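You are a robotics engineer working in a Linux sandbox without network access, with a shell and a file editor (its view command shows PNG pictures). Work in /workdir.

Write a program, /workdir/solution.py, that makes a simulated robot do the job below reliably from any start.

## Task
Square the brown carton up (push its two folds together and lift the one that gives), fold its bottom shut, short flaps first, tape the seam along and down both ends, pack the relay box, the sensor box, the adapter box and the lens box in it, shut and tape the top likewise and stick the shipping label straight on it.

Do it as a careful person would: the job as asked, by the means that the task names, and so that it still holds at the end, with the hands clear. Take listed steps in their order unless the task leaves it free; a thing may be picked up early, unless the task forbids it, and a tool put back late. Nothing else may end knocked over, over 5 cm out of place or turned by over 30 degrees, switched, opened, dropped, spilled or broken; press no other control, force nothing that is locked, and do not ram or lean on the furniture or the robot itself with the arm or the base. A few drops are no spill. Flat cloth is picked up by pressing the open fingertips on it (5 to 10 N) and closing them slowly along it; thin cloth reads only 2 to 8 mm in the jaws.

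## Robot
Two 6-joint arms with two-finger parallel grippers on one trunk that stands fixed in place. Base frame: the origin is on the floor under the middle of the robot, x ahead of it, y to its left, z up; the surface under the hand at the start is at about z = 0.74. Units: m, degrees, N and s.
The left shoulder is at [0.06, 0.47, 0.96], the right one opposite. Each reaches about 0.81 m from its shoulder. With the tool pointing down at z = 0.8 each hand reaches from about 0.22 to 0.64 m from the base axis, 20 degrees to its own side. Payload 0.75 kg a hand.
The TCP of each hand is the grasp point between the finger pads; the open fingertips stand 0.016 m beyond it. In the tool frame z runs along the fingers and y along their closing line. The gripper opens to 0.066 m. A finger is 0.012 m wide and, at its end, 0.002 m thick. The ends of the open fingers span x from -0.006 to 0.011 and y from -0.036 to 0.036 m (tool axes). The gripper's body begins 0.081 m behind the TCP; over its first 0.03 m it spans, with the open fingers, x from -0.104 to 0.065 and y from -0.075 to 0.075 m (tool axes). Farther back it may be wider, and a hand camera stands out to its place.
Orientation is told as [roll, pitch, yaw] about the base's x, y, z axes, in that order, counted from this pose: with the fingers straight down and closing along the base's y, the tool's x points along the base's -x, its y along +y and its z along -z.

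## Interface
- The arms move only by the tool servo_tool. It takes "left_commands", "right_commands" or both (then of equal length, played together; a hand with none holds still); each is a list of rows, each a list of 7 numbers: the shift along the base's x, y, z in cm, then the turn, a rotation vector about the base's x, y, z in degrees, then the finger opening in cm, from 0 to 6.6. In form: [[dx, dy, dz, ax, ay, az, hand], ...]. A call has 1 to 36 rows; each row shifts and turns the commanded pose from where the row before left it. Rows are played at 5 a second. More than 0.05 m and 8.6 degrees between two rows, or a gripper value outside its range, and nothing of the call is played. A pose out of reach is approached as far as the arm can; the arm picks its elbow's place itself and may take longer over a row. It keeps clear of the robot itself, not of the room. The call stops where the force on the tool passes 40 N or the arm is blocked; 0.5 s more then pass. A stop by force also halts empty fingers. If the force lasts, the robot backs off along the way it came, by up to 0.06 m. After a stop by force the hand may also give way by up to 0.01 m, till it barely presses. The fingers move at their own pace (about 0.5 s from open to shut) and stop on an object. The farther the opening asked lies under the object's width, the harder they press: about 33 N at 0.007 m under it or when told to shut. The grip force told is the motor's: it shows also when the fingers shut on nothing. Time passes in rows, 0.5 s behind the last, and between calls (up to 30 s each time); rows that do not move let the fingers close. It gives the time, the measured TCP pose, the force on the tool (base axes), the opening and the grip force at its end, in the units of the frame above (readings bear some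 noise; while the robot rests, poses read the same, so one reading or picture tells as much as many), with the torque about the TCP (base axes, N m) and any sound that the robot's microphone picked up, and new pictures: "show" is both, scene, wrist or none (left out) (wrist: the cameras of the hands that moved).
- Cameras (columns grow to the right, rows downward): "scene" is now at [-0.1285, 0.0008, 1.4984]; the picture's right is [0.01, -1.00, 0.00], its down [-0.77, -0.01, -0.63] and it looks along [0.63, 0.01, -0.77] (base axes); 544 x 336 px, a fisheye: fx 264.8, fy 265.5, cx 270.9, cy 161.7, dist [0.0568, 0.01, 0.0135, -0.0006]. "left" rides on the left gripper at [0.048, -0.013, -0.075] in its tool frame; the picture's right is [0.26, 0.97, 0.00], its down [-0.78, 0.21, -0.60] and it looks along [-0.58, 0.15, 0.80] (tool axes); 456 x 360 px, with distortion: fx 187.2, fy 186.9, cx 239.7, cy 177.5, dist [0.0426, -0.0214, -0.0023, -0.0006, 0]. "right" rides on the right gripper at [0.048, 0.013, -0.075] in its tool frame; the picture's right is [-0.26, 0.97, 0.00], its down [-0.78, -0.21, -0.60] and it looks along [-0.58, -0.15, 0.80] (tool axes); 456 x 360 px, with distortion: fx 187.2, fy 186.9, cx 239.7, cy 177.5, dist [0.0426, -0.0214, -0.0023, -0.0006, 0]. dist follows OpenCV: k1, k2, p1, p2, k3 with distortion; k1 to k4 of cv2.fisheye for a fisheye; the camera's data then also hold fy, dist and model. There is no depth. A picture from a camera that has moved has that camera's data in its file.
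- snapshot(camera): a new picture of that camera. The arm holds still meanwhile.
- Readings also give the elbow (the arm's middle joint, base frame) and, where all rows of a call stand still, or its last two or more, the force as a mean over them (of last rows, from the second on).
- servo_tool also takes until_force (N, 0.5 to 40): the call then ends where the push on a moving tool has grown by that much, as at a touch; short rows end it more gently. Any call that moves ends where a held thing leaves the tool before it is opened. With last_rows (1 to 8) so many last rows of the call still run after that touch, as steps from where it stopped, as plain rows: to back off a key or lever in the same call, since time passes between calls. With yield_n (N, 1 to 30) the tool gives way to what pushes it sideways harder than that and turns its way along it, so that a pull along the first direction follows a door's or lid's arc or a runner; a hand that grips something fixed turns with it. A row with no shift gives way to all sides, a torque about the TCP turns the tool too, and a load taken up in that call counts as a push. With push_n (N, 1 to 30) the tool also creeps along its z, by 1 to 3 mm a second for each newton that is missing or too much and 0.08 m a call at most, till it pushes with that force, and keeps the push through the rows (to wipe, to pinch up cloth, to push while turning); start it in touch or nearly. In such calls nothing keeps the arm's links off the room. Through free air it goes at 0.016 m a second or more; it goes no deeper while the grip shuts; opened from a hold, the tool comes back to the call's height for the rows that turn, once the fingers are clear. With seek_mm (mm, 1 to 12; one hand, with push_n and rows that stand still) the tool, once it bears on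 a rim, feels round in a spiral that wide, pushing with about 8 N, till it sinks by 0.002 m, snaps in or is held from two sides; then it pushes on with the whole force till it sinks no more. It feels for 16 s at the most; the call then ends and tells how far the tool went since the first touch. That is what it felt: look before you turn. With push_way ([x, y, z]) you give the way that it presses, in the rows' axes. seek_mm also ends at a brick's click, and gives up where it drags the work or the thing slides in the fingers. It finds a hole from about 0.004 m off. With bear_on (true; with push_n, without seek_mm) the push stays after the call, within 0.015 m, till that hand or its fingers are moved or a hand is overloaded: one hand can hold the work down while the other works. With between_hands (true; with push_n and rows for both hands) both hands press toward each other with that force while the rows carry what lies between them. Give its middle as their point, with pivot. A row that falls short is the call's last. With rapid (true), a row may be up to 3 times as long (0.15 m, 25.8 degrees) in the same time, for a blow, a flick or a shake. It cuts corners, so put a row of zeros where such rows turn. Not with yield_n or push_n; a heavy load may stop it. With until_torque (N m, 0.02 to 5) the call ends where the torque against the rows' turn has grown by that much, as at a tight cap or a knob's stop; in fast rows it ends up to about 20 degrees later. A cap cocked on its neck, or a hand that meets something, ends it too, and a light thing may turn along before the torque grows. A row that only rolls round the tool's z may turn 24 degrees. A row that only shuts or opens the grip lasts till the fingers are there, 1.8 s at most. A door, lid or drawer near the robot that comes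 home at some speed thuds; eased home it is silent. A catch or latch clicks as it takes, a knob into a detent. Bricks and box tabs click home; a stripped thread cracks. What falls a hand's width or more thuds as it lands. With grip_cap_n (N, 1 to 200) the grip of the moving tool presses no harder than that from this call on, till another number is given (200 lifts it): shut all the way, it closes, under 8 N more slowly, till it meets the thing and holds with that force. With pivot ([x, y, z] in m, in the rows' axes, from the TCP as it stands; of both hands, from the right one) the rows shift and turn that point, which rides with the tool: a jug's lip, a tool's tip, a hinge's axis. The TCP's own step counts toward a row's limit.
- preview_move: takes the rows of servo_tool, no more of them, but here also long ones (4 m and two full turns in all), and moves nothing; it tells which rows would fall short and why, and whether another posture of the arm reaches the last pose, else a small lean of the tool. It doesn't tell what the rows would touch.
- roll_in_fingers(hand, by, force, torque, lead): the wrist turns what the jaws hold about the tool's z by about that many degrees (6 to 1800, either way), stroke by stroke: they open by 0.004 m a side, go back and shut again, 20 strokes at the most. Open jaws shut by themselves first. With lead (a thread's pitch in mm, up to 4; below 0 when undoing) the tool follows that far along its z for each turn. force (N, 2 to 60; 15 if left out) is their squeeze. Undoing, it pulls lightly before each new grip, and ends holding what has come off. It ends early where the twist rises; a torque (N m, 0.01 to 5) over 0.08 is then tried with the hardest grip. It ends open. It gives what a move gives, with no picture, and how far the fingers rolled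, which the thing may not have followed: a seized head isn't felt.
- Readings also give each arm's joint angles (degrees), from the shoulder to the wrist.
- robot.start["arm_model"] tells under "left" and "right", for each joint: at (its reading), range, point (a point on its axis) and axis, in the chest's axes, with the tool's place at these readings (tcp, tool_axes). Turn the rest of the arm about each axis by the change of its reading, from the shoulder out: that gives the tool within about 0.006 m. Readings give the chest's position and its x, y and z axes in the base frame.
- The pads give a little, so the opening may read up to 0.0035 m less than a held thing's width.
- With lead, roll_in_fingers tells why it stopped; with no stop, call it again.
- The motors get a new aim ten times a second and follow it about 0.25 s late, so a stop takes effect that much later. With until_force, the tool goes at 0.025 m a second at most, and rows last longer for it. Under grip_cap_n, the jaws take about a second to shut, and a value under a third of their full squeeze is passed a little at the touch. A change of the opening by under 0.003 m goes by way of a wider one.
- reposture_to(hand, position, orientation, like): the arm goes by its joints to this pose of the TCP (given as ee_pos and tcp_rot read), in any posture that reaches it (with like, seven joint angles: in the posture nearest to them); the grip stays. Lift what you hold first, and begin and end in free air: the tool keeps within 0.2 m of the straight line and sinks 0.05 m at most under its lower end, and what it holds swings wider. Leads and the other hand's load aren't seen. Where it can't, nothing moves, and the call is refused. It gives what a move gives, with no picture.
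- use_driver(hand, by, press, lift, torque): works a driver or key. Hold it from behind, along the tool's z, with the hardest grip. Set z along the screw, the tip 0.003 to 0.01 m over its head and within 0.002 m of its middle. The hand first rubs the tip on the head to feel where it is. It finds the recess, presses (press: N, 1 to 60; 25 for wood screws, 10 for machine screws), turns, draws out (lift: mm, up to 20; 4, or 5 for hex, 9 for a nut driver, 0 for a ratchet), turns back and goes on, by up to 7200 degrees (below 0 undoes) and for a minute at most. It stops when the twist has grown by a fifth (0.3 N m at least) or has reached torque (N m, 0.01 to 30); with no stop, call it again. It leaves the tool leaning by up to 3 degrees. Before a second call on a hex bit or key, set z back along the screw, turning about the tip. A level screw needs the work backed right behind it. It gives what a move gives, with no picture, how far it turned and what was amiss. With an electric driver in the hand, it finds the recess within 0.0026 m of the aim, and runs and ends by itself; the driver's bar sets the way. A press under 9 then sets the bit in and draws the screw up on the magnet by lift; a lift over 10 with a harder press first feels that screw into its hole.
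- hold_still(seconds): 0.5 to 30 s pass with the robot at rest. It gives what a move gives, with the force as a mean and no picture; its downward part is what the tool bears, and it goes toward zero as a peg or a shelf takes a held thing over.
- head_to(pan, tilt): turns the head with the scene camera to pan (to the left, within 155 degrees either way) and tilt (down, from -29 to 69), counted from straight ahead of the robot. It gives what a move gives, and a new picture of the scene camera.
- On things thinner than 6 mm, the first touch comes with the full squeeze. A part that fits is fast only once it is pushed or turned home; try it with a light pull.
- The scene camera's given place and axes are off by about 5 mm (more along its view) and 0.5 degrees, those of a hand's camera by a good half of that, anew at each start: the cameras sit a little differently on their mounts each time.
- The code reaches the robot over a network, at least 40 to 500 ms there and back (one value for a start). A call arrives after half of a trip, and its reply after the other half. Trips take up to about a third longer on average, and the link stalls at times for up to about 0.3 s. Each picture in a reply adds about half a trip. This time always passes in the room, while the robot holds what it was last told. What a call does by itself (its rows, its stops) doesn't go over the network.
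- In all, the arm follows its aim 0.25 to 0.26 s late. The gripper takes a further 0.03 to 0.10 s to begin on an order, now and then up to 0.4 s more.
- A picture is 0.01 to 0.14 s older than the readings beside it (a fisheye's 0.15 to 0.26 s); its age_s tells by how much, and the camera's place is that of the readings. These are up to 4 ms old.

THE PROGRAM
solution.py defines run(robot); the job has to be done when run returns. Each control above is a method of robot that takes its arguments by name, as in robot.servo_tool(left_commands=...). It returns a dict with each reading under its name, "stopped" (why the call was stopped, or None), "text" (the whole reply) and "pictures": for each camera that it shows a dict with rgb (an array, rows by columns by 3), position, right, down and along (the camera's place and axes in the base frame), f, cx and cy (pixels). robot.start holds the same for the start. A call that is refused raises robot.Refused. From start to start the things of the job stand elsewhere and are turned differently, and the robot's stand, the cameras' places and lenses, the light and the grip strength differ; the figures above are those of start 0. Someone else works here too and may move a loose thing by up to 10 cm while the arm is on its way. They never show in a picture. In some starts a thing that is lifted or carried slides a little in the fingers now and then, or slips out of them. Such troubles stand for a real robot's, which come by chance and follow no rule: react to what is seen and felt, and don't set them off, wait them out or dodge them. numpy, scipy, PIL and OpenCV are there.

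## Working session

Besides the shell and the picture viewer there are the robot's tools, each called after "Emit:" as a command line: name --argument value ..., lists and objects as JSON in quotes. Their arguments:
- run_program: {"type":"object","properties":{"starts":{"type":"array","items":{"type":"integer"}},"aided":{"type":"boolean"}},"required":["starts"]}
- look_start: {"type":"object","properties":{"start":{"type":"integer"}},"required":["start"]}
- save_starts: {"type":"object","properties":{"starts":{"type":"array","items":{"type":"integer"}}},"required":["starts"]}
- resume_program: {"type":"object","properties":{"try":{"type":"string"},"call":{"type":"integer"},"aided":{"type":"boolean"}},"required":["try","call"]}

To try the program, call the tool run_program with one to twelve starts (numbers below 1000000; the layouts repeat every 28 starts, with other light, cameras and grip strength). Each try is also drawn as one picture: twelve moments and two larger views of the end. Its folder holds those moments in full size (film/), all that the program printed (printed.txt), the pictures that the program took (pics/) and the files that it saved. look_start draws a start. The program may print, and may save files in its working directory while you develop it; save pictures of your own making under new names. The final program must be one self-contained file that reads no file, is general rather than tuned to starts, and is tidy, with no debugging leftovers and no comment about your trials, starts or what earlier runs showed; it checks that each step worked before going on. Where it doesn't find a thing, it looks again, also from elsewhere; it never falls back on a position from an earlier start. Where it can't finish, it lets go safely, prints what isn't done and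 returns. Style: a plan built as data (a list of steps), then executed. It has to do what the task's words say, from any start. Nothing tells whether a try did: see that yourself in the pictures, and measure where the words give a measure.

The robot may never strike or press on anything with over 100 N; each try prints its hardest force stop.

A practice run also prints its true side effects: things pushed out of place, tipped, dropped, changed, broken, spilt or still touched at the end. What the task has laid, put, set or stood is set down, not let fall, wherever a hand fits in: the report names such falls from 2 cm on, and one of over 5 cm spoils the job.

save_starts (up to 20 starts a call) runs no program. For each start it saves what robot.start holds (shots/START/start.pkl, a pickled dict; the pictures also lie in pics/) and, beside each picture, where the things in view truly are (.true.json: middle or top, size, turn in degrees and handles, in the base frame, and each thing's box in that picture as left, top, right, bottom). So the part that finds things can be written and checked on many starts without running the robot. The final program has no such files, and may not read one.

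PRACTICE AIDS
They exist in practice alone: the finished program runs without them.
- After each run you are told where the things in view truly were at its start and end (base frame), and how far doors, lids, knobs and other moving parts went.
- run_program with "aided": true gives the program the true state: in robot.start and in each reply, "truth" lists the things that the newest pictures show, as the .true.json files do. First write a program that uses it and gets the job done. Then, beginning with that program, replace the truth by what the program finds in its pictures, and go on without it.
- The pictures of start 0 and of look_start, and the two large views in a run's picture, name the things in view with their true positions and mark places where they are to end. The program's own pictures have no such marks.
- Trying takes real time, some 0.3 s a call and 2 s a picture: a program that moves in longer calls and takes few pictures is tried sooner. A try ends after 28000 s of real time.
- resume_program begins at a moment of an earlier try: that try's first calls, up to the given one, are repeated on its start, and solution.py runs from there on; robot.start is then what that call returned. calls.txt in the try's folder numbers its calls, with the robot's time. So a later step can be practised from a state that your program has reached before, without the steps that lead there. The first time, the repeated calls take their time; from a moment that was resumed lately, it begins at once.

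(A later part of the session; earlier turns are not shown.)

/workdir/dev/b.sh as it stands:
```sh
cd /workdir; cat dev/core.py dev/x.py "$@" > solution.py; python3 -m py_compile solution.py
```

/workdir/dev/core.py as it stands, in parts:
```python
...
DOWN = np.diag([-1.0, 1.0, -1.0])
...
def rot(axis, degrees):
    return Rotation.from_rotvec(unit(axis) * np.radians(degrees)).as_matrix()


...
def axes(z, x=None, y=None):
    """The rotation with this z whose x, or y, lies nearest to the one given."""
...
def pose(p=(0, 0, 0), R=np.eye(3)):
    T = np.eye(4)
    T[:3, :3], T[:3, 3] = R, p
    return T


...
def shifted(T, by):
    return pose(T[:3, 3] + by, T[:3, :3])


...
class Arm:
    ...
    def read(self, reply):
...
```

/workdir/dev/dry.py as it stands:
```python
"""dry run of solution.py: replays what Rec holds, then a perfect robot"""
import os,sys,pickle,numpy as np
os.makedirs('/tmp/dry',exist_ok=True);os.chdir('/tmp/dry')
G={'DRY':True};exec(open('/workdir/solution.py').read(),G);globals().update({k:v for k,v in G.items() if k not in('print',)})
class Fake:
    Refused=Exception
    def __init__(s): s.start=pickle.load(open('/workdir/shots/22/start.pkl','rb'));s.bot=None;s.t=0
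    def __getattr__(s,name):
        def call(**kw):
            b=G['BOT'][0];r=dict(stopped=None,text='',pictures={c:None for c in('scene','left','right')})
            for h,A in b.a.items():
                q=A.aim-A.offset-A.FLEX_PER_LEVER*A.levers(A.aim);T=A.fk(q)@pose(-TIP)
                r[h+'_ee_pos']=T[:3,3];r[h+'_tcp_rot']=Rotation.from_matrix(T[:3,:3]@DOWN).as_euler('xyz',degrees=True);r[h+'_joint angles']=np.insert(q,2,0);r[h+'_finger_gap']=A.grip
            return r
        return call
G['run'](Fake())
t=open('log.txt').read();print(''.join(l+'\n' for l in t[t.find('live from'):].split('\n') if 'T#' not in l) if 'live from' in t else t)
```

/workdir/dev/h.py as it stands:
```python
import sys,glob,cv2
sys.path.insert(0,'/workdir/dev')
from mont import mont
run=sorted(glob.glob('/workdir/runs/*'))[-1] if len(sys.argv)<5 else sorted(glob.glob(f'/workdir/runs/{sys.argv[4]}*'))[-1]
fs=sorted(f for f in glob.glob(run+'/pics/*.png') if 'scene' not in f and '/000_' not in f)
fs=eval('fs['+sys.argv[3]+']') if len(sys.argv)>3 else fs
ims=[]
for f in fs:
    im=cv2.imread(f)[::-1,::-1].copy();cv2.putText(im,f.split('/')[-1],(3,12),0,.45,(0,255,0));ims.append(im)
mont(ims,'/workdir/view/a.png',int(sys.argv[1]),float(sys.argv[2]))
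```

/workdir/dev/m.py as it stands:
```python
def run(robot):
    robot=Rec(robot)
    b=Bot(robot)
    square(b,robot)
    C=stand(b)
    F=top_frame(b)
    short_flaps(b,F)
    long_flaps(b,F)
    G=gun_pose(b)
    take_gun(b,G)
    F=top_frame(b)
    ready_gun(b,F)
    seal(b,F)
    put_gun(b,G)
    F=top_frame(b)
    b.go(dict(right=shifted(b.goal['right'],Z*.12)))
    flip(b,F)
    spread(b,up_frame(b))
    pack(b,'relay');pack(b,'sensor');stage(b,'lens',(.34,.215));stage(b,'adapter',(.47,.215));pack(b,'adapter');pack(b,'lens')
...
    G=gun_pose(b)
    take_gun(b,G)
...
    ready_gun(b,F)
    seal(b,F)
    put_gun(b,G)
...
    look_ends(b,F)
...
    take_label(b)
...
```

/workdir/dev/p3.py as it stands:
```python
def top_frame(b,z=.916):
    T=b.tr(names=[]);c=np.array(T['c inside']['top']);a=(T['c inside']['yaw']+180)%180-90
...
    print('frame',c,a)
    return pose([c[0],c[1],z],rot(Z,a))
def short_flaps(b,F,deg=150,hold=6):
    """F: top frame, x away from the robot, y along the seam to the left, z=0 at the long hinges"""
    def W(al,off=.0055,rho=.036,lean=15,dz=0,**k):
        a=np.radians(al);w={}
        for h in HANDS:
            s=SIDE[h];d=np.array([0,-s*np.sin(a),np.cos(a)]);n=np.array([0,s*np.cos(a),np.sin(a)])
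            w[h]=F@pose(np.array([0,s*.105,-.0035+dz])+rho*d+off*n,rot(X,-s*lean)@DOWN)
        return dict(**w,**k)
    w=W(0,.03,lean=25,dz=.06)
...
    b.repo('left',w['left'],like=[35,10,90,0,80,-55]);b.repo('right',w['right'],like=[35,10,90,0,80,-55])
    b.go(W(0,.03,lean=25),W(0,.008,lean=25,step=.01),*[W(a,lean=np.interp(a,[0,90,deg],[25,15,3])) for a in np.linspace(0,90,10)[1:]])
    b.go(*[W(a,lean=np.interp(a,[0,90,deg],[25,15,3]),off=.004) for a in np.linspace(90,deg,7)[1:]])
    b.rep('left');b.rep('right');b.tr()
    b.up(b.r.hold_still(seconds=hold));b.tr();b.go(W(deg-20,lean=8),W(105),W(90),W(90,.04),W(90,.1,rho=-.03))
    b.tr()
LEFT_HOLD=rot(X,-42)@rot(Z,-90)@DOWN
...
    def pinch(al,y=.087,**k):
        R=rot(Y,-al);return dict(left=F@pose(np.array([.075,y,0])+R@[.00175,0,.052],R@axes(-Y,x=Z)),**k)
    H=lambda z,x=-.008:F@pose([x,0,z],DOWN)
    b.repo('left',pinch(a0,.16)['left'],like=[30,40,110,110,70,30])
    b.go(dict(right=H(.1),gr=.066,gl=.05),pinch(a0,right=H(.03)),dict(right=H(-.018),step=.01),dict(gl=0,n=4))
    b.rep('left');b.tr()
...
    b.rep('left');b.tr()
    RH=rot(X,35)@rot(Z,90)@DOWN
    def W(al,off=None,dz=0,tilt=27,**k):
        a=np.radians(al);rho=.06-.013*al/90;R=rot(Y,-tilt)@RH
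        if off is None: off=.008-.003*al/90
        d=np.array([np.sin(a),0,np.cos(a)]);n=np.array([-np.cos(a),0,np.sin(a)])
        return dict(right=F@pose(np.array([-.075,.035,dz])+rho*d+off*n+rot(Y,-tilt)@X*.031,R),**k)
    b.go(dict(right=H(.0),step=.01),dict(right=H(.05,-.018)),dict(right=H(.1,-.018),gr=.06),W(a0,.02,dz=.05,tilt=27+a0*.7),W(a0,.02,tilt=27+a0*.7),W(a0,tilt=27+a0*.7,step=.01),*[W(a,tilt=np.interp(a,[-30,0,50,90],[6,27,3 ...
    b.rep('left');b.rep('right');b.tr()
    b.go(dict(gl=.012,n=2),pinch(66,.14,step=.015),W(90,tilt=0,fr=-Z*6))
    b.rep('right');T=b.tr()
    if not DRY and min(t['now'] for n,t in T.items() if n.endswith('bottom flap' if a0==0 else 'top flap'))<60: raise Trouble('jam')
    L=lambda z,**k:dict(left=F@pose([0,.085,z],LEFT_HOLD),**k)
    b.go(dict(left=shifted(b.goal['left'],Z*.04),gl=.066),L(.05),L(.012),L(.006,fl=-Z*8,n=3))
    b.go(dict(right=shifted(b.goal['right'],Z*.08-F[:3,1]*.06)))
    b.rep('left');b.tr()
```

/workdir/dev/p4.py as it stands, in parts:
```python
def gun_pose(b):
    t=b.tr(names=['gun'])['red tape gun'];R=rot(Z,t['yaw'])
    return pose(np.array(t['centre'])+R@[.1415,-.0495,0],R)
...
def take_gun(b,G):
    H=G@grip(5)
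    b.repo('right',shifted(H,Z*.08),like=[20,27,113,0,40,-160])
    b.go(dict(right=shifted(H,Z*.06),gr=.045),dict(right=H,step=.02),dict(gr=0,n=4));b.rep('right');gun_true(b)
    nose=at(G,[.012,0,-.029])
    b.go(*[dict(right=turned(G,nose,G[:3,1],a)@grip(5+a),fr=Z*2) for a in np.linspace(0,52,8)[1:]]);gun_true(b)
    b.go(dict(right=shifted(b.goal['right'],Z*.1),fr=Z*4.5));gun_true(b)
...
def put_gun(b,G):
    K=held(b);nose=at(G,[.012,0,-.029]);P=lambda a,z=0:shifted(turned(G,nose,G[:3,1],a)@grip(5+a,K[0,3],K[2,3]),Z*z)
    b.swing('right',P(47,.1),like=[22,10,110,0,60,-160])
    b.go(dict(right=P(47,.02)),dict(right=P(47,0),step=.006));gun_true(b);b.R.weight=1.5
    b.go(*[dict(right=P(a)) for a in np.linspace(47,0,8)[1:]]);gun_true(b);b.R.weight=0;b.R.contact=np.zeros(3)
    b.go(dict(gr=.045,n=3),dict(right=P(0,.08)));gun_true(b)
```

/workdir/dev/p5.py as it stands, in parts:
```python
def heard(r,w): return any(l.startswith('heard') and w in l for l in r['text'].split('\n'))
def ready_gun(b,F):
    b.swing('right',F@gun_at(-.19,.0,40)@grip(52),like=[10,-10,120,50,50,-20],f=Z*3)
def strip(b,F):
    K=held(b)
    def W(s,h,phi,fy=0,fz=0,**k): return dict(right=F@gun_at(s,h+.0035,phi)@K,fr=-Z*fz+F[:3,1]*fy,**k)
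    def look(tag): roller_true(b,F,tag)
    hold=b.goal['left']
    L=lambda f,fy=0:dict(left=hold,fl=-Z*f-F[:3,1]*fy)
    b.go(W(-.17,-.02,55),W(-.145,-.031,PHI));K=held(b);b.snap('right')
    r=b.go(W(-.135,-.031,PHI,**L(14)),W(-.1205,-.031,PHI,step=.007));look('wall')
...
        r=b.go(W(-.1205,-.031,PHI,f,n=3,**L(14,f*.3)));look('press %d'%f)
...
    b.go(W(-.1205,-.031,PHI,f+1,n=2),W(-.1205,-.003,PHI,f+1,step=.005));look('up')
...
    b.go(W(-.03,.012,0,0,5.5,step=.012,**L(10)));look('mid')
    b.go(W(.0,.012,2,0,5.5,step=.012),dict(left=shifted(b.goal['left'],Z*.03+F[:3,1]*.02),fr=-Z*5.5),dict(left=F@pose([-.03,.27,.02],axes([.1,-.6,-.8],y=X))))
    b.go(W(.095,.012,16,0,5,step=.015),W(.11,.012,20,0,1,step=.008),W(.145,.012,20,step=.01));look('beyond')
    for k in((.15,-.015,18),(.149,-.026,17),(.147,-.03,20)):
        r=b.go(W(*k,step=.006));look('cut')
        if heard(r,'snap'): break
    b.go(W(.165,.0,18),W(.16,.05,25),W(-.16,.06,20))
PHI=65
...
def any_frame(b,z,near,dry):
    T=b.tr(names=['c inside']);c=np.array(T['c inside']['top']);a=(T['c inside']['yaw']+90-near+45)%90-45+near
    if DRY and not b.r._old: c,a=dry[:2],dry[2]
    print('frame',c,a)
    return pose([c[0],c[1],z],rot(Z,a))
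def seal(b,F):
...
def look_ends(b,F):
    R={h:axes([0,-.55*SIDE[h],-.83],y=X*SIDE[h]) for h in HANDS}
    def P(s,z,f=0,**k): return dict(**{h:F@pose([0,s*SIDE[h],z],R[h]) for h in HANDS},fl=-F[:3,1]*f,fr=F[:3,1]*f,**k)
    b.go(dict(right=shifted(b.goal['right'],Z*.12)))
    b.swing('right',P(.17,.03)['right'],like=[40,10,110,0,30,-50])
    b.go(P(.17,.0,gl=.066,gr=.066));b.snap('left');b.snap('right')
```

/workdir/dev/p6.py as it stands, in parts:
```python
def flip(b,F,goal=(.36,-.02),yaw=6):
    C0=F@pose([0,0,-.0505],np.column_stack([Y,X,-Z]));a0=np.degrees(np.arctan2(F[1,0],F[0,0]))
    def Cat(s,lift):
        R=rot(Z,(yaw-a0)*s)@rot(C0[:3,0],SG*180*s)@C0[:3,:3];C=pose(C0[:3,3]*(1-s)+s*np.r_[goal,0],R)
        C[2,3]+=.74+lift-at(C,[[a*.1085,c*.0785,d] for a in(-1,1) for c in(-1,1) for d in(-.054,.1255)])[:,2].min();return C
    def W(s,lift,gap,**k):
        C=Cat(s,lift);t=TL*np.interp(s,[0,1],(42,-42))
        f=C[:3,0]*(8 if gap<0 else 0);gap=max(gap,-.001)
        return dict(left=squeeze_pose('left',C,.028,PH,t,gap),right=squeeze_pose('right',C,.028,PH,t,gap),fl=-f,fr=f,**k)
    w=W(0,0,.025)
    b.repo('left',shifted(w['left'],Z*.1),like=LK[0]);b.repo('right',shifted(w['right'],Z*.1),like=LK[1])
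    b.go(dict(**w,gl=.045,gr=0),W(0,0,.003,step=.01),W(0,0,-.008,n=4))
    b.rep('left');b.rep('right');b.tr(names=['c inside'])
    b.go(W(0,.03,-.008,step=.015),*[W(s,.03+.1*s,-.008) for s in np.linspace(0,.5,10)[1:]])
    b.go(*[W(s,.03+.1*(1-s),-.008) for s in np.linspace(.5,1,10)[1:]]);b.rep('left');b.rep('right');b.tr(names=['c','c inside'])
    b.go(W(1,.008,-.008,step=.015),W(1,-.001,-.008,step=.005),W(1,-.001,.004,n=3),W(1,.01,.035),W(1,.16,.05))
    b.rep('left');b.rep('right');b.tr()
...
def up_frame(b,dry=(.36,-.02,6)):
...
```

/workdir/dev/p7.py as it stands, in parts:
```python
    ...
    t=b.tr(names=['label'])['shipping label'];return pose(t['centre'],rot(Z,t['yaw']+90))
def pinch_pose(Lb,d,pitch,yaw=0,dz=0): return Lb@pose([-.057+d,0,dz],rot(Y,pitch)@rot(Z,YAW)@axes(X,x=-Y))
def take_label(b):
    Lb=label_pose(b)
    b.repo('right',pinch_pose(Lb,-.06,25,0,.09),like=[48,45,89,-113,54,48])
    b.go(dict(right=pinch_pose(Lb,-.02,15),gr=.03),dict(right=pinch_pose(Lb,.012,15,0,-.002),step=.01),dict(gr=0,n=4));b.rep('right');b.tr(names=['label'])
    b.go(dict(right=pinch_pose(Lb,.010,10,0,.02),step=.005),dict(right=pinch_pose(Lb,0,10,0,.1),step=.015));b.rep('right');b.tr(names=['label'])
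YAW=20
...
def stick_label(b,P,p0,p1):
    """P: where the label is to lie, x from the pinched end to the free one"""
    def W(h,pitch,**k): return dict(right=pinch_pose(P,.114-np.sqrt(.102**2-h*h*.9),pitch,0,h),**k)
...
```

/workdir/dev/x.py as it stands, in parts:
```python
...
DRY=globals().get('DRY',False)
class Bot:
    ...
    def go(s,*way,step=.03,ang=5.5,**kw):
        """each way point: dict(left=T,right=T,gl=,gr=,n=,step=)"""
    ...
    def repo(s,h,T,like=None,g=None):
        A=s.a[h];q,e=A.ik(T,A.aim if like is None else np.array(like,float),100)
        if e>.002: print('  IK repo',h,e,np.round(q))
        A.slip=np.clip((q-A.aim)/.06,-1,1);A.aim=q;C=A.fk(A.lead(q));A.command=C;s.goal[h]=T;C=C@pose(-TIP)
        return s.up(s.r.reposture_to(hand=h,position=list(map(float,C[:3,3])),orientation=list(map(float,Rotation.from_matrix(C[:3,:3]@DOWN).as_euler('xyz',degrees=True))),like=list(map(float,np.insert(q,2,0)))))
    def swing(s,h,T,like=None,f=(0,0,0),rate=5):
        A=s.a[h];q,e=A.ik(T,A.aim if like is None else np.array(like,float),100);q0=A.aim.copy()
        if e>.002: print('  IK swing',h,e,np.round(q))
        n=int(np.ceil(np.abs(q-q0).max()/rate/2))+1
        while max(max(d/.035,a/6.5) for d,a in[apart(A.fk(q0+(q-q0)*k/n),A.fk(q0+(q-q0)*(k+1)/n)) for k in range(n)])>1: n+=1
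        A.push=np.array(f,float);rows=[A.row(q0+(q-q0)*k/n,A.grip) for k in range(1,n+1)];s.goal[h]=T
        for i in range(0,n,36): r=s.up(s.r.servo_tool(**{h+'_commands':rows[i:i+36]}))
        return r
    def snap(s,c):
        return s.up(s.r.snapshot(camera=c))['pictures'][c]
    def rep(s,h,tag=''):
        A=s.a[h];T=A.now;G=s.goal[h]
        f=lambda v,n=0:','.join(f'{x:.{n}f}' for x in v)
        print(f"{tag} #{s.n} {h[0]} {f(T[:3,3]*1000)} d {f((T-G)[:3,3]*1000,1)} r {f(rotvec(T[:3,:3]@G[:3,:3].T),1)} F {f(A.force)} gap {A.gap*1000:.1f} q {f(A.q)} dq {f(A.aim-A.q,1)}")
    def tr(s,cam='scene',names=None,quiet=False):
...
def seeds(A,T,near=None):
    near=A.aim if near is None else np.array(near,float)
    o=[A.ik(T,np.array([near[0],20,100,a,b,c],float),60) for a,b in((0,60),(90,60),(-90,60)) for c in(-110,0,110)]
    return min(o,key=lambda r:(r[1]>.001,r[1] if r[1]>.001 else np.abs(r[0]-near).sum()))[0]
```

View /workdir/view/a.png

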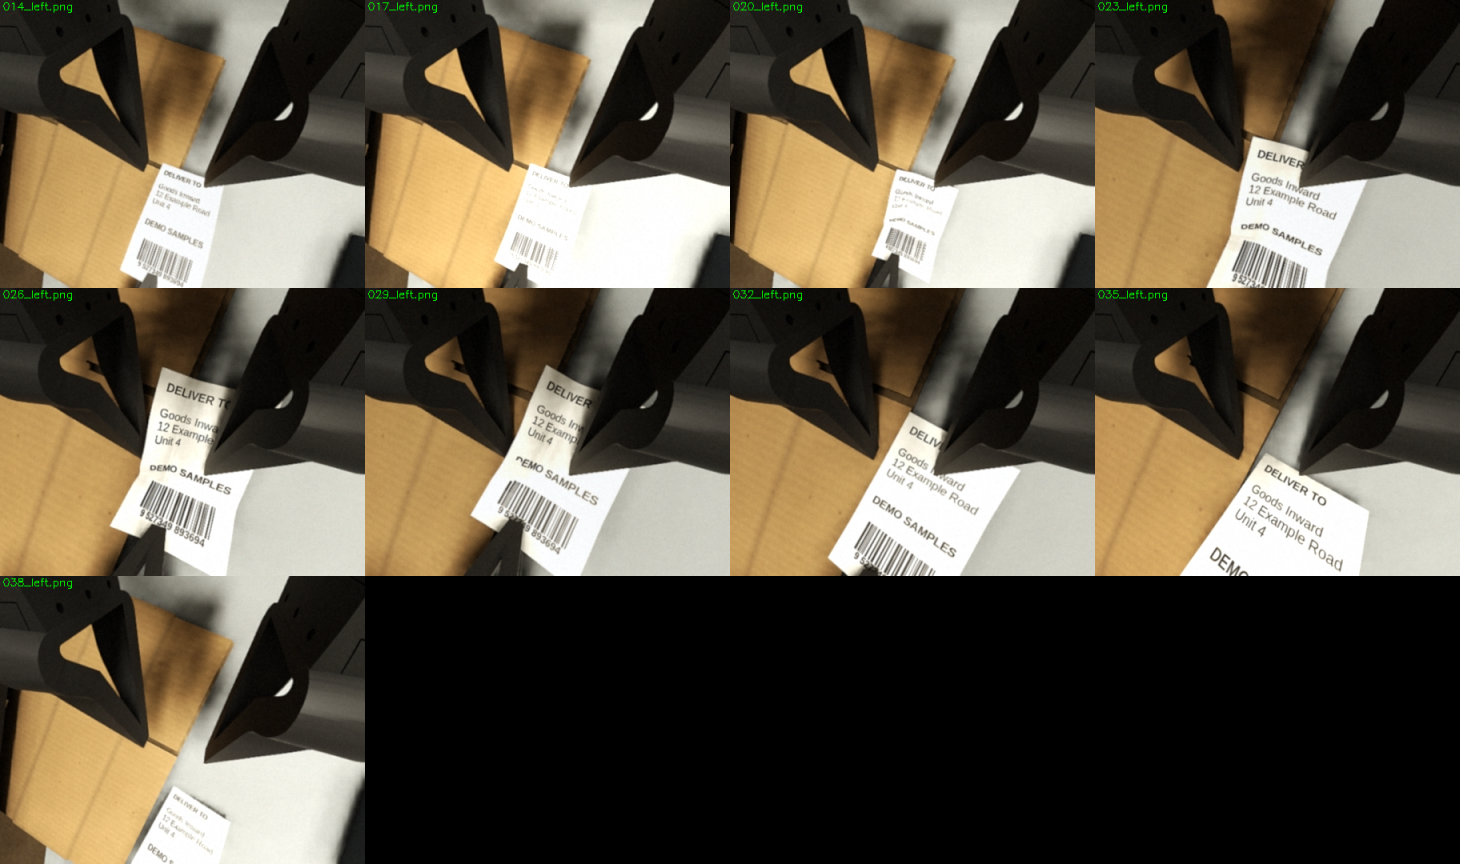

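```bash
cd /workdir
python3 - <<'E'
s=open('dev/p3.py').read()
s=s[:s.index('def gun_pose')]
s=s.replace("if DRY and not b.r._old and b.n>30: c,a=(.36,-.05),10","if DRY and not b.r._old and b.n>30: c,a=((.36,-.05),10) if z>.9 else ((.366,-.015),9)")
s=s.replace("def long_flaps(b,F):","def long_flaps(b,F,a0=0):")
s=s.replace("b.repo('left',pinch(0,.16)['left']","b.repo('left',pinch(a0,.16)['left']").replace("pinch(0,right=H(.03))","pinch(a0,right=H(.03))").replace("b.go(pinch(0,fl=-Z*4,n=2),*[pinch(a,fl=-Z*4) for a in np.linspace(0,66,9)[1:]])","b.go(pinch(a0,fl=-Z*4,n=2),*[pinch(a,fl=-Z*4) for a in np.linspace(a0,66,11)[1:]])")
s=s.replace("W(0,.02,dz=.04),W(0,.02),W(0,step=.01),*[W(a,tilt=np.interp(a,[0,50,90],[27,35,28])) for a in np.linspace(0,90,10)[1:]]","W(a0,.02,dz=.05,tilt=27+a0*.7),W(a0,.02,tilt=27+a0*.7),W(a0,tilt=27+a0*.7,step=.01),*[W(a,tilt=np.interp(a,[-30,0,50,90],[6,27,35,28])) for a in np.linspace(a0,90,12)[1:]]")
s=s.replace("T['c front bottom flap']['now']<70","min(t['now'] for n,t in T.items() if n.endswith('bottom flap' if a0==0 else 'top flap'))<60")
s=s.replace("b.go(dict(left=shifted(b.goal['left'],Y*.03+Z*.1),right=shifted(b.goal['right'],-Y*.03+Z*.1),gl=0,gr=0))","b.go(dict(left=shifted(b.goal['left'],Y*.03+Z*.1*(deg>140)),right=shifted(b.goal['right'],-Y*.03+Z*.1*(deg>140)),gl=0,gr=0))")
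s=s.replace("b.go(W(130,lean=8),W(110)","b.go(W(deg-20,lean=8),W(105)")
open('dev/p3.py','w').write(s)
s=open('dev/p5.py').read()
a=s.index("    def corner(a,phi,f)");e=s.index("    b.go(W(-.03,.012,0,0,5.5")
s=s[:a]+"""    b.go(W(-.1205,.02,PHI-8,f-2,step=.005),W(-.115,.028,PHI-15,0,n=2));look('up2')
    b.go(W(-.108,.026,3,n=3,**L(10)),W(-.102,.013,0,n=3),W(-.102,.012,0,0,5.5,n=3));look('down')
"""+s[e:]
s=s.replace(";b.snap('right');b.snap('left')\n    b.go(W(-.135",";b.snap('right')\n    b.go(W(-.135").replace("    b.snap('right')\n    b.go(W(-.1205,-.034,PHI,f+1","    b.go(W(-.1205,-.034,PHI,f+1").replace("W(-.16,.06,20));b.snap('right')","W(-.16,.06,20))")
s=s.replace("    for f in(6,8,10,12):\n        r=b.go(W(-.1205,-.034,PHI,f,n=3,**L(14,f*.3)));look('press %d'%f)\n        if heard(r,'rip'): break\n","    got=heard(r,'rip')\n    for f in(7,9,11):\n        r=b.go(W(-.1205,-.034,PHI,f,n=3,**L(14,f*.3)));look('press %d'%f)\n        if got or heard(r,'rip'): break\n").replace("    b.go(W(-.135,-.034,PHI,**L(14))","    r=b.go(W(-.135,-.034,PHI,**L(14))").replace('-.034','-.031')
open('dev/p5.py','w').write(s)
s=open('dev/p7.py').read()
s=s.replace("rot(Z,yaw)@rot(Y,pitch)@axes(X,x=-Y))","rot(Y,pitch)@rot(Z,YAW)@axes(X,x=-Y))")
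s=s[:s.index('def stick_label')]+'''YAW=20
def push_left(b,F,by):
    R=rot(X,50)@rot(Z,90)@DOWN
    P=lambda y,z:dict(right=F@pose([0,y,z],R))
    b.go(dict(left=shifted(b.goal['left'],Y*.12+Z*.1)))
    b.go(dict(**P(-.14,.0),gr=.066),P(-.125,-.05),P(-.11,-.05,),dict(**P(-.11+by,-.05),step=.015),P(-.15+by,-.03),P(-.17+by,.08))
def stick_label(b,P,p0,p1):
    """P: where the label is to lie, x from the pinched end to the free one"""
    def W(h,pitch,**k): return dict(right=pinch_pose(P,.114-np.sqrt(.102**2-h*h*.9),pitch,0,h),**k)
    def L(x,z,f=0,**k): return dict(left=P@pose([x,0,z],axes([-.5,0,-.86],x=Z)),fl=-Z*f,**k)
    def look(tag): b.tr(names=['shipping','c inside']);b.snap('left')
    b.go(dict(right=shifted(W(.06,p0)['right'],Z*.04)));b.rep('right')
    b.repo('left',L(.09,.07)['left'],like=seeds(b.L,L(.09,.07)['left']))
    b.go(W(.07,p0,gl=.04));look('above')
    b.go(W(.045,p0,step=.008));look('touch')
    b.go(W(.025,(p0+p1)/2,step=.005),W(.006,p1,step=.005));b.rep('right');look('down')
    b.go(L(.04,.02),L(.04,.002,step=.008),L(.04,0,8,n=3));look('far')
    b.go(L(.0,0,8,step=.01),L(-.012,0,10,n=3));look('middle')
    b.go(dict(right=shifted(b.goal['right'],Z*.003),gr=.008,n=3,fl=-Z*10,left=b.goal['left']));look('open')
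    b.go(dict(right=shifted(b.goal['right'],-P[:3,0]*.03),step=.005,fl=-Z*10,left=b.goal['left']));b.rep('right');look('out')
    b.go(dict(right=shifted(b.goal['right'],-P[:3,0]*.05+Z*.02)),L(-.048,0,8,step=.01));look('near')
    b.go(L(-.03,.02),L(.06,.08));look('end')
'''
open('dev/p7.py','w').write(s)
s=open('dev/m.py').read()
s=s.replace("    look_ends(b,F)\n    b.go(dict(right=shifted(b.goal['right'],Z*.12),left=shifted(b.goal['left'],Z*.12)))","    b.go(dict(right=shifted(b.goal['right'],Z*.12)))")
s+='''    F=up_frame(b);F[2,3]=.8425
    short_flaps(b,F,135)
    long_flaps(b,F,-26)
    G=gun_pose(b)
    take_gun(b,G)
    F=any_frame(b,.8425,10,(.37,-.02,9))
    ready_gun(b,F)
    seal(b,F)
    put_gun(b,G)
    F=any_frame(b,.8425,10,(.38,-.05,9))
    look_ends(b,F)
    push_left(b,F,.13)
    take_label(b)
    F=any_frame(b,.8425,10,(.36,.08,9))
    stick_label(b,F@pose([-.03,-.02,.004],rot(Z,90)),12,22)
'''
open('dev/m.py','w').write(s)
s=open('dev/p6.py').read()
s=s.replace(";b.snap('left')","").replace("b.go(W(0,.03,-.008,step=.015),*[W(s,.03+.1*s,-.008) for s in np.linspace(0,.5,10)[1:]]);b.rep('left');b.rep('right');b.tr(names=['c','c inside'])","b.go(W(0,.03,-.008,step=.015),*[W(s,.03+.1*s,-.008) for s in np.linspace(0,.5,10)[1:]])")
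open('dev/p6.py','w').write(s)
E
sh dev/b.sh dev/p[1-7].py dev/m.py; python3 dev/dry.py | grep -v 'T#\|gun c\|held\|frame' | tail -42
```

```text
set #174 l 331,-63,770 d -0.0,0.0,0.0 r 0.0,-0.0,0.0 F -1,0,0 gap 44.0 q 57,62,42,16,74,150 dq 0.0,0.0,-0.0,-0.0,0.0,0.0
pick #181 l 335,220,758 d -0.0,0.0,-0.0 r -0.0,-0.0,0.0 F -1,0,0 gap 38.0 q 39,29,109,7,50,32 dq 0.0,0.0,-0.0,-0.0,0.0,0.0
set #184 l 395,-61,771 d -0.0,0.0,-0.0 r 0.0,0.0,-0.0 F -1,0,0 gap 38.0 q 60,59,48,-9,60,159 dq 0.0,0.0,-0.0,-0.0,0.0,0.0
stage lens 0 10 0 0 0.5603773695993188
pick #190 l 595,210,769 d -0.0,-0.0,-0.0 r -0.0,-0.0,0.0 F -1,0,0 gap 36.0 q 27,55,55,-4,61,24 dq 0.0,0.0,-0.0,-0.0,0.0,0.0
stage adapter 0 48 0 0 0.5840281905309664
  IK left call 197 way 1 0.0031 [ 23.  69.  41.  53.  56. -88.]
pick #197 l 606,80,761 d 0.8,-0.3,2.9 r -0.1,-0.2,0.0 F -1,0,0 gap 42.0 q 23,69,41,53,56,-88 dq 0.0,0.0,-0.0,-0.0,0.0,0.0
pick #204 l 476,215,760 d -0.0,-0.0,-0.0 r -0.0,0.0,0.0 F -1,0,0 gap 42.0 q 29,47,73,5,68,27 dq 0.0,0.0,-0.0,-0.0,0.0,0.0
set #207 l 387,29,774 d -0.0,0.0,-0.0 r 0.0,0.0,-0.0 F -1,0,0 gap 42.0 q 60,54,56,-16,73,-18 dq 0.0,0.0,-0.0,-0.0,0.0,0.0
pick #213 l 346,215,771 d -0.0,0.0,-0.0 r -0.0,-0.0,0.0 F -1,0,0 gap 36.0 q 38,29,106,7,53,34 dq 0.0,0.0,-0.0,-0.0,0.0,0.0
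set #216 l 329,25,784 d -0.0,0.0,0.0 r 0.0,0.0,-0.0 F -1,0,0 gap 36.0 q 56,57,48,7,89,-30 dq 0.0,0.0,-0.0,-0.0,0.0,0.0
 #225 l 352,56,816 d -0.0,0.0,-0.0 r -0.0,0.0,0.0 F -1,0,0 gap 0.0 q 54,37,79,2,61,59 dq 0.0,0.0,-0.0,-0.0,0.0,0.0
 #225 r 368,-96,816 d 0.0,-0.0,-0.0 r -0.0,-0.0,0.0 F 0,1,0 gap 0.0 q 49,34,85,3,59,42 dq 0.0,0.0,-0.0,0.0,0.0,0.0
 #232 l 450,77,888 d -0.0,0.0,-0.0 r -0.0,0.0,0.0 F -1,0,0 gap 0.0 q 26,43,105,118,74,54 dq 0.0,0.0,-0.0,-0.0,-0.0,0.0
 #234 l 379,69,865 d 0.0,0.0,0.0 r 0.0,0.0,-0.0 F -1,0,0 gap 0.0 q 32,42,117,126,77,-49 dq 0.0,0.0,0.0,-0.0,-0.0,0.0
 #237 l 379,69,865 d 0.0,0.0,0.0 r 0.0,0.0,-0.0 F -1,0,0 gap 0.0 q 32,42,117,126,77,-49 dq 0.0,0.0,0.0,-0.0,-0.0,0.0
 #237 r 356,15,862 d -0.0,-0.0,-0.0 r -0.0,-0.0,-0.0 F 0,1,0 gap 60.0 q 58,26,102,20,9,-66 dq 0.0,0.0,-0.0,0.0,-0.0,0.0
 #239 r 359,15,847 d -0.0,-0.0,-0.0 r -0.0,-0.0,0.0 F 0,1,0 gap 60.0 q 49,34,85,39,42,-72 dq 0.0,0.0,-0.0,0.0,-0.0,0.0
 #242 l 351,65,849 d 0.0,0.0,0.0 r 0.0,0.0,0.0 F -1,0,0 gap 66.0 q 44,21,112,67,28,-96 dq 0.0,0.0,-0.0,-0.0,0.0,0.0
 #246 r 421,-335,753 d -0.0,-0.0,-0.0 r -0.0,0.0,0.0 F 0,1,0 gap 0.0 q 21,25,117,-3,33,-161 dq 0.0,0.0,-0.0,0.0,0.0,0.0
 #286 l 468,50,892 d -0.0,0.0,-0.0 r -0.0,-0.0,0.0 F -1,0,0 gap 0.0 q 36,35,75,37,54,-153 dq 0.0,0.0,-0.0,-0.0,0.0,0.0
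 #286 r 239,-191,1065 d 0.0,-0.0,0.0 r -0.0,-0.0,0.0 F 0,1,0 gap 0.0 q 80,-2,98,-37,97,123 dq 0.0,0.0,-0.0,0.0,0.0,0.0
 #287 l 284,18,809 d 0.0,0.0,-0.0 r -0.0,0.0,-0.0 F -1,0,0 gap 0.0 q 65,26,105,-9,22,-7 dq 0.0,0.0,-0.0,0.0,0.0,0.0
 #287 r 491,-184,985 d -0.0,-0.0,-0.0 r -0.0,-0.0,0.0 F 0,1,0 gap 0.0 q 32,8,101,5,33,9 dq 0.0,0.0,-0.0,0.0,0.0,0.0
 #292 l 504,27,892 d -0.0,0.0,-0.0 r -0.0,-0.0,0.0 F -1,0,0 gap 0.0 q 35,45,58,34,61,-148 dq 0.0,0.0,-0.0,-0.0,0.0,0.0
 #292 r 203,-168,1065 d 0.0,-0.0,0.0 r -0.0,-0.0,0.0 F 0,1,0 gap 0.0 q 86,1,94,-36,101,128 dq 0.0,0.0,-0.0,0.0,0.0,0.0
 #293 l 307,53,809 d 0.0,0.0,0.0 r -0.0,0.0,-0.0 F -1,0,0 gap 0.0 q 60,23,111,-3,19,-18 dq 0.0,0.0,-0.0,-0.0,0.0,0.0
 #293 r 468,-219,985 d -0.0,-0.0,-0.0 r -0.0,-0.0,0.0 F 0,1,0 gap 0.0 q 30,1,110,9,31,3 dq 0.0,0.0,-0.0,0.0,0.0,-0.0
 #347 r 590,-115,813 d -0.0,-0.0,-0.0 r 0.0,0.0,-0.0 F 0,1,0 gap 0.0 q 40,49,96,-152,44,79 dq 0.0,0.0,-0.0,-0.0,0.0,0.0
 #349 r 578,-115,915 d -0.0,-0.0,-0.0 r 0.0,0.0,-0.0 F 0,1,0 gap 0.0 q 42,35,102,-147,42,72 dq 0.0,0.0,-0.0,-0.0,0.0,0.0
  IK right call 352 way 0 0.0385 [  39.   30.  111. -174.   41.   95.]
 #352 r 437,-350,939 d 98.9,-378.4,-7.5 r 16.4,6.5,-104.5 F 0,1,0 gap 0.0 q 21,14,156,-174,80,104 dq 0.0,0.0,-0.0,-0.0,0.0,0.0
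  IK right call 354 way 0 0.5315 [  22.   17.  155. -174.   80.  103.]
  IK right call 357 way 0 0.5271 [  23.   20.  154. -174.   79.  100.]
  IK right call 360 way 0 0.5343 [  21.   21.  156. -174.   78.   97.]
 #360 r 434,-352,850 d 93.0,-362.8,-2.2 r 5.2,1.9,-106.3 F 0,1,0 gap 0.0 q 21,23,154,-174,70,101 dq 0.0,0.0,-0.0,-0.0,-0.0,0.0
  IK right call 369 way 0 0.5278 [  21.   22.  154. -174.   70.  101.]
  IK right call 372 way 0 0.5324 [  20.   21.  156. -174.   70.  101.]
 #372 r 398,-407,855 d 52.8,-389.1,-0.1 r 0.4,0.2,-112.1 F 0,1,0 gap 8.0 q 14,16,164,-174,69,98 dq 0.0,0.0,-0.0,-0.0,-0.0,0.0
  IK right call 375 way 0 0.5885 [   7.   10.  173. -174.   72.   97.]
```

```bash
cd /workdir; sed -i 's/like=\[48,45,89,-113,54,48\]/like=[40,40,96,28,-44,-101]/' dev/p7.py; sh dev/b.sh dev/p[1-7].py dev/m.py; python3 dev/dry.py | grep -v 'T#\|gun c\|held\|frame' | tail -8
```

```text
 #293 l 307,53,809 d 0.0,0.0,0.0 r -0.0,0.0,-0.0 F -1,0,0 gap 0.0 q 60,23,111,-3,19,-18 dq 0.0,0.0,-0.0,-0.0,0.0,0.0
 #293 r 468,-219,985 d -0.0,-0.0,-0.0 r -0.0,-0.0,0.0 F 0,1,0 gap 0.0 q 30,1,110,9,31,3 dq 0.0,0.0,-0.0,0.0,0.0,-0.0
 #347 r 590,-115,813 d -0.0,-0.0,-0.0 r 0.0,0.0,-0.0 F 0,1,0 gap 0.0 q 40,49,96,28,-44,-101 dq 0.0,0.0,-0.0,-0.0,-0.0,0.0
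 #349 r 578,-115,915 d -0.0,-0.0,-0.0 r 0.0,0.0,-0.0 F 0,1,0 gap 0.0 q 42,35,102,33,-42,-109 dq 0.0,0.0,-0.0,-0.0,-0.0,0.0
 #352 r 338,28,946 d -0.0,-0.0,-0.0 r -0.0,0.0,0.0 F 0,1,0 gap 0.0 q 39,40,82,-94,-75,-27 dq 0.0,0.0,-0.0,0.0,0.0,0.0
 #360 r 341,11,852 d -0.0,-0.0,-0.0 r -0.0,0.0,0.0 F 0,1,0 gap 0.0 q 39,47,83,-101,-71,-29 dq 0.0,0.0,-0.0,0.0,0.0,0.0
 #372 r 345,-18,855 d -0.0,-0.0,-0.0 r -0.0,0.0,0.0 F 0,1,0 gap 8.0 q 36,44,88,-102,-73,-32 dq 0.0,0.0,-0.0,0.0,0.0,0.0
```

Emit:
run_program --starts '[22]' --aided true

```text
start 22: the program ran to its end; ended at 582 s after 360 calls; force stops 1, the hardest at 40 N; side effects: none; picture: runs/040_start22/film.png
truly, at the start (base frame, m): brown carton middle [0.41, 0.03, 0.742], turned -90.0 degrees; relay box middle [0.47, 0.22, 0.755], turned 3.0 degrees; brown carton inside top [0.365, 0.03, 0.818], turned -90.0 degrees; sensor box middle [0.335, 0.22, 0.756], turned -2.0 degrees; adapter box middle [0.605, 0.08, 0.757], turned -86.0 degrees; lens box middle [0.595, 0.21, 0.762], turned -5.0 degrees; shipping label middle [0.635, -0.115, 0.815], turned -90.0 degrees; brown carton back bottom flap middle [0.321, -0.12, 0.751], turned to 0.0 degrees (shut 90.0, open 0.0); brown carton back wall middle [0.41, -0.12, 0.751], turned to 178.0 degrees (shut 90.0, open 0.0); brown carton front bottom flap middle [0.321, 0.03, 0.742], turned to 0.0 degrees (shut 90.0, open 0.0); brown carton left bottom flap middle [0.325, 0.06, 0.748], turned to 0.0 degrees (shut 90.0, open 0.0); brown carton back top flap middle [0.499, -0.12, 0.751], turned to 0.0 degrees (shut 90.0, open 0.0); brown carton left wall middle [0.41, 0.06, 0.748], turned to 2.0 degrees (shut 90.0, open 0.0); brown carton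 front top flap middle [0.499, 0.03, 0.742], turned to 0.0 degrees (shut 90.0, open 0.0); brown carton left top flap middle [0.495, 0.06, 0.748], turned to 0.0 degrees (shut 90.0, open 0.0); red tape gun middle [0.459, -0.313, 0.769], turned 5.0 degrees
truly, at the end (base frame, m): brown carton middle [0.448, 0.047, 0.792], turned -76.0 degrees; shipping label middle [0.356, 0.008, 0.845], turned 13.0 degrees; brown carton right top flap middle [0.391, -0.035, 0.839], turned to 90.0 degrees (shut 90.0, open 0.0); brown carton right wall middle [0.399, -0.072, 0.792], turned to 92.3 degrees (shut 90.0, open 0.0); brown carton left top flap middle [0.354, 0.097, 0.839], turned to 90.0 degrees (shut 90.0, open 0.0); brown carton back top flap middle [0.335, 0.025, 0.843], turned to 90.3 degrees (shut 90.0, open 0.0); brown carton front top flap middle [0.411, 0.038, 0.843], turned to 90.2 degrees (shut 90.0, open 0.0); brown carton left wall middle [0.346, 0.135, 0.792], turned to 92.3 degrees (shut 90.0, open 0.0); brown carton back wall middle [0.298, 0.015, 0.792], turned to 87.7 degrees (shut 90.0, open 0.0); red tape gun middle [0.48, -0.312, 0.769], turned 4.0 degrees; label feeder middle [0.661, -0.115, 0.777], turned -90.0 degrees; power adapter middle [0.59, -0.428, 0.756], turned -93.0 degrees
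truly, parts that move: brown carton back bottom flap turns from 90 (shut) to 0 (open) degrees: 0 at the start, -0.4 to 90.3 on the way, 90 at the end; brown carton back wall turns from 90 (shut) to 0 (open) degrees: 178 at the start, 45 to 178 on the way, 87.7 at the end; brown carton front bottom flap turns from 90 (shut) to 0 (open) degrees: 0 at the start, -1.2 to 90.3 on the way, 90 at the end; brown carton left bottom flap turns from 90 (shut) to 0 (open) degrees: 0 at the start, 0 to 133.2 on the way, 89.7 at the end; brown carton back top flap turns from 90 (shut) to 0 (open) degrees: 0 at the start, -56.8 to 90.3 on the way, 90.3 at the end; brown carton left wall turns from 90 (shut) to 0 (open) degrees: 2 at the start, 2 to 135 on the way, 92.3 at the end; brown carton front top flap turns from 90 (shut) to 0 (open) degrees: 0 at the start, -56.8 to 90.3 on the way, 90.2 at the end; brown carton left top flap turns from 90 (shut) to 0 (open) degrees: 0 at the start, 0 to 120.1 on the way, 90 at the end
```

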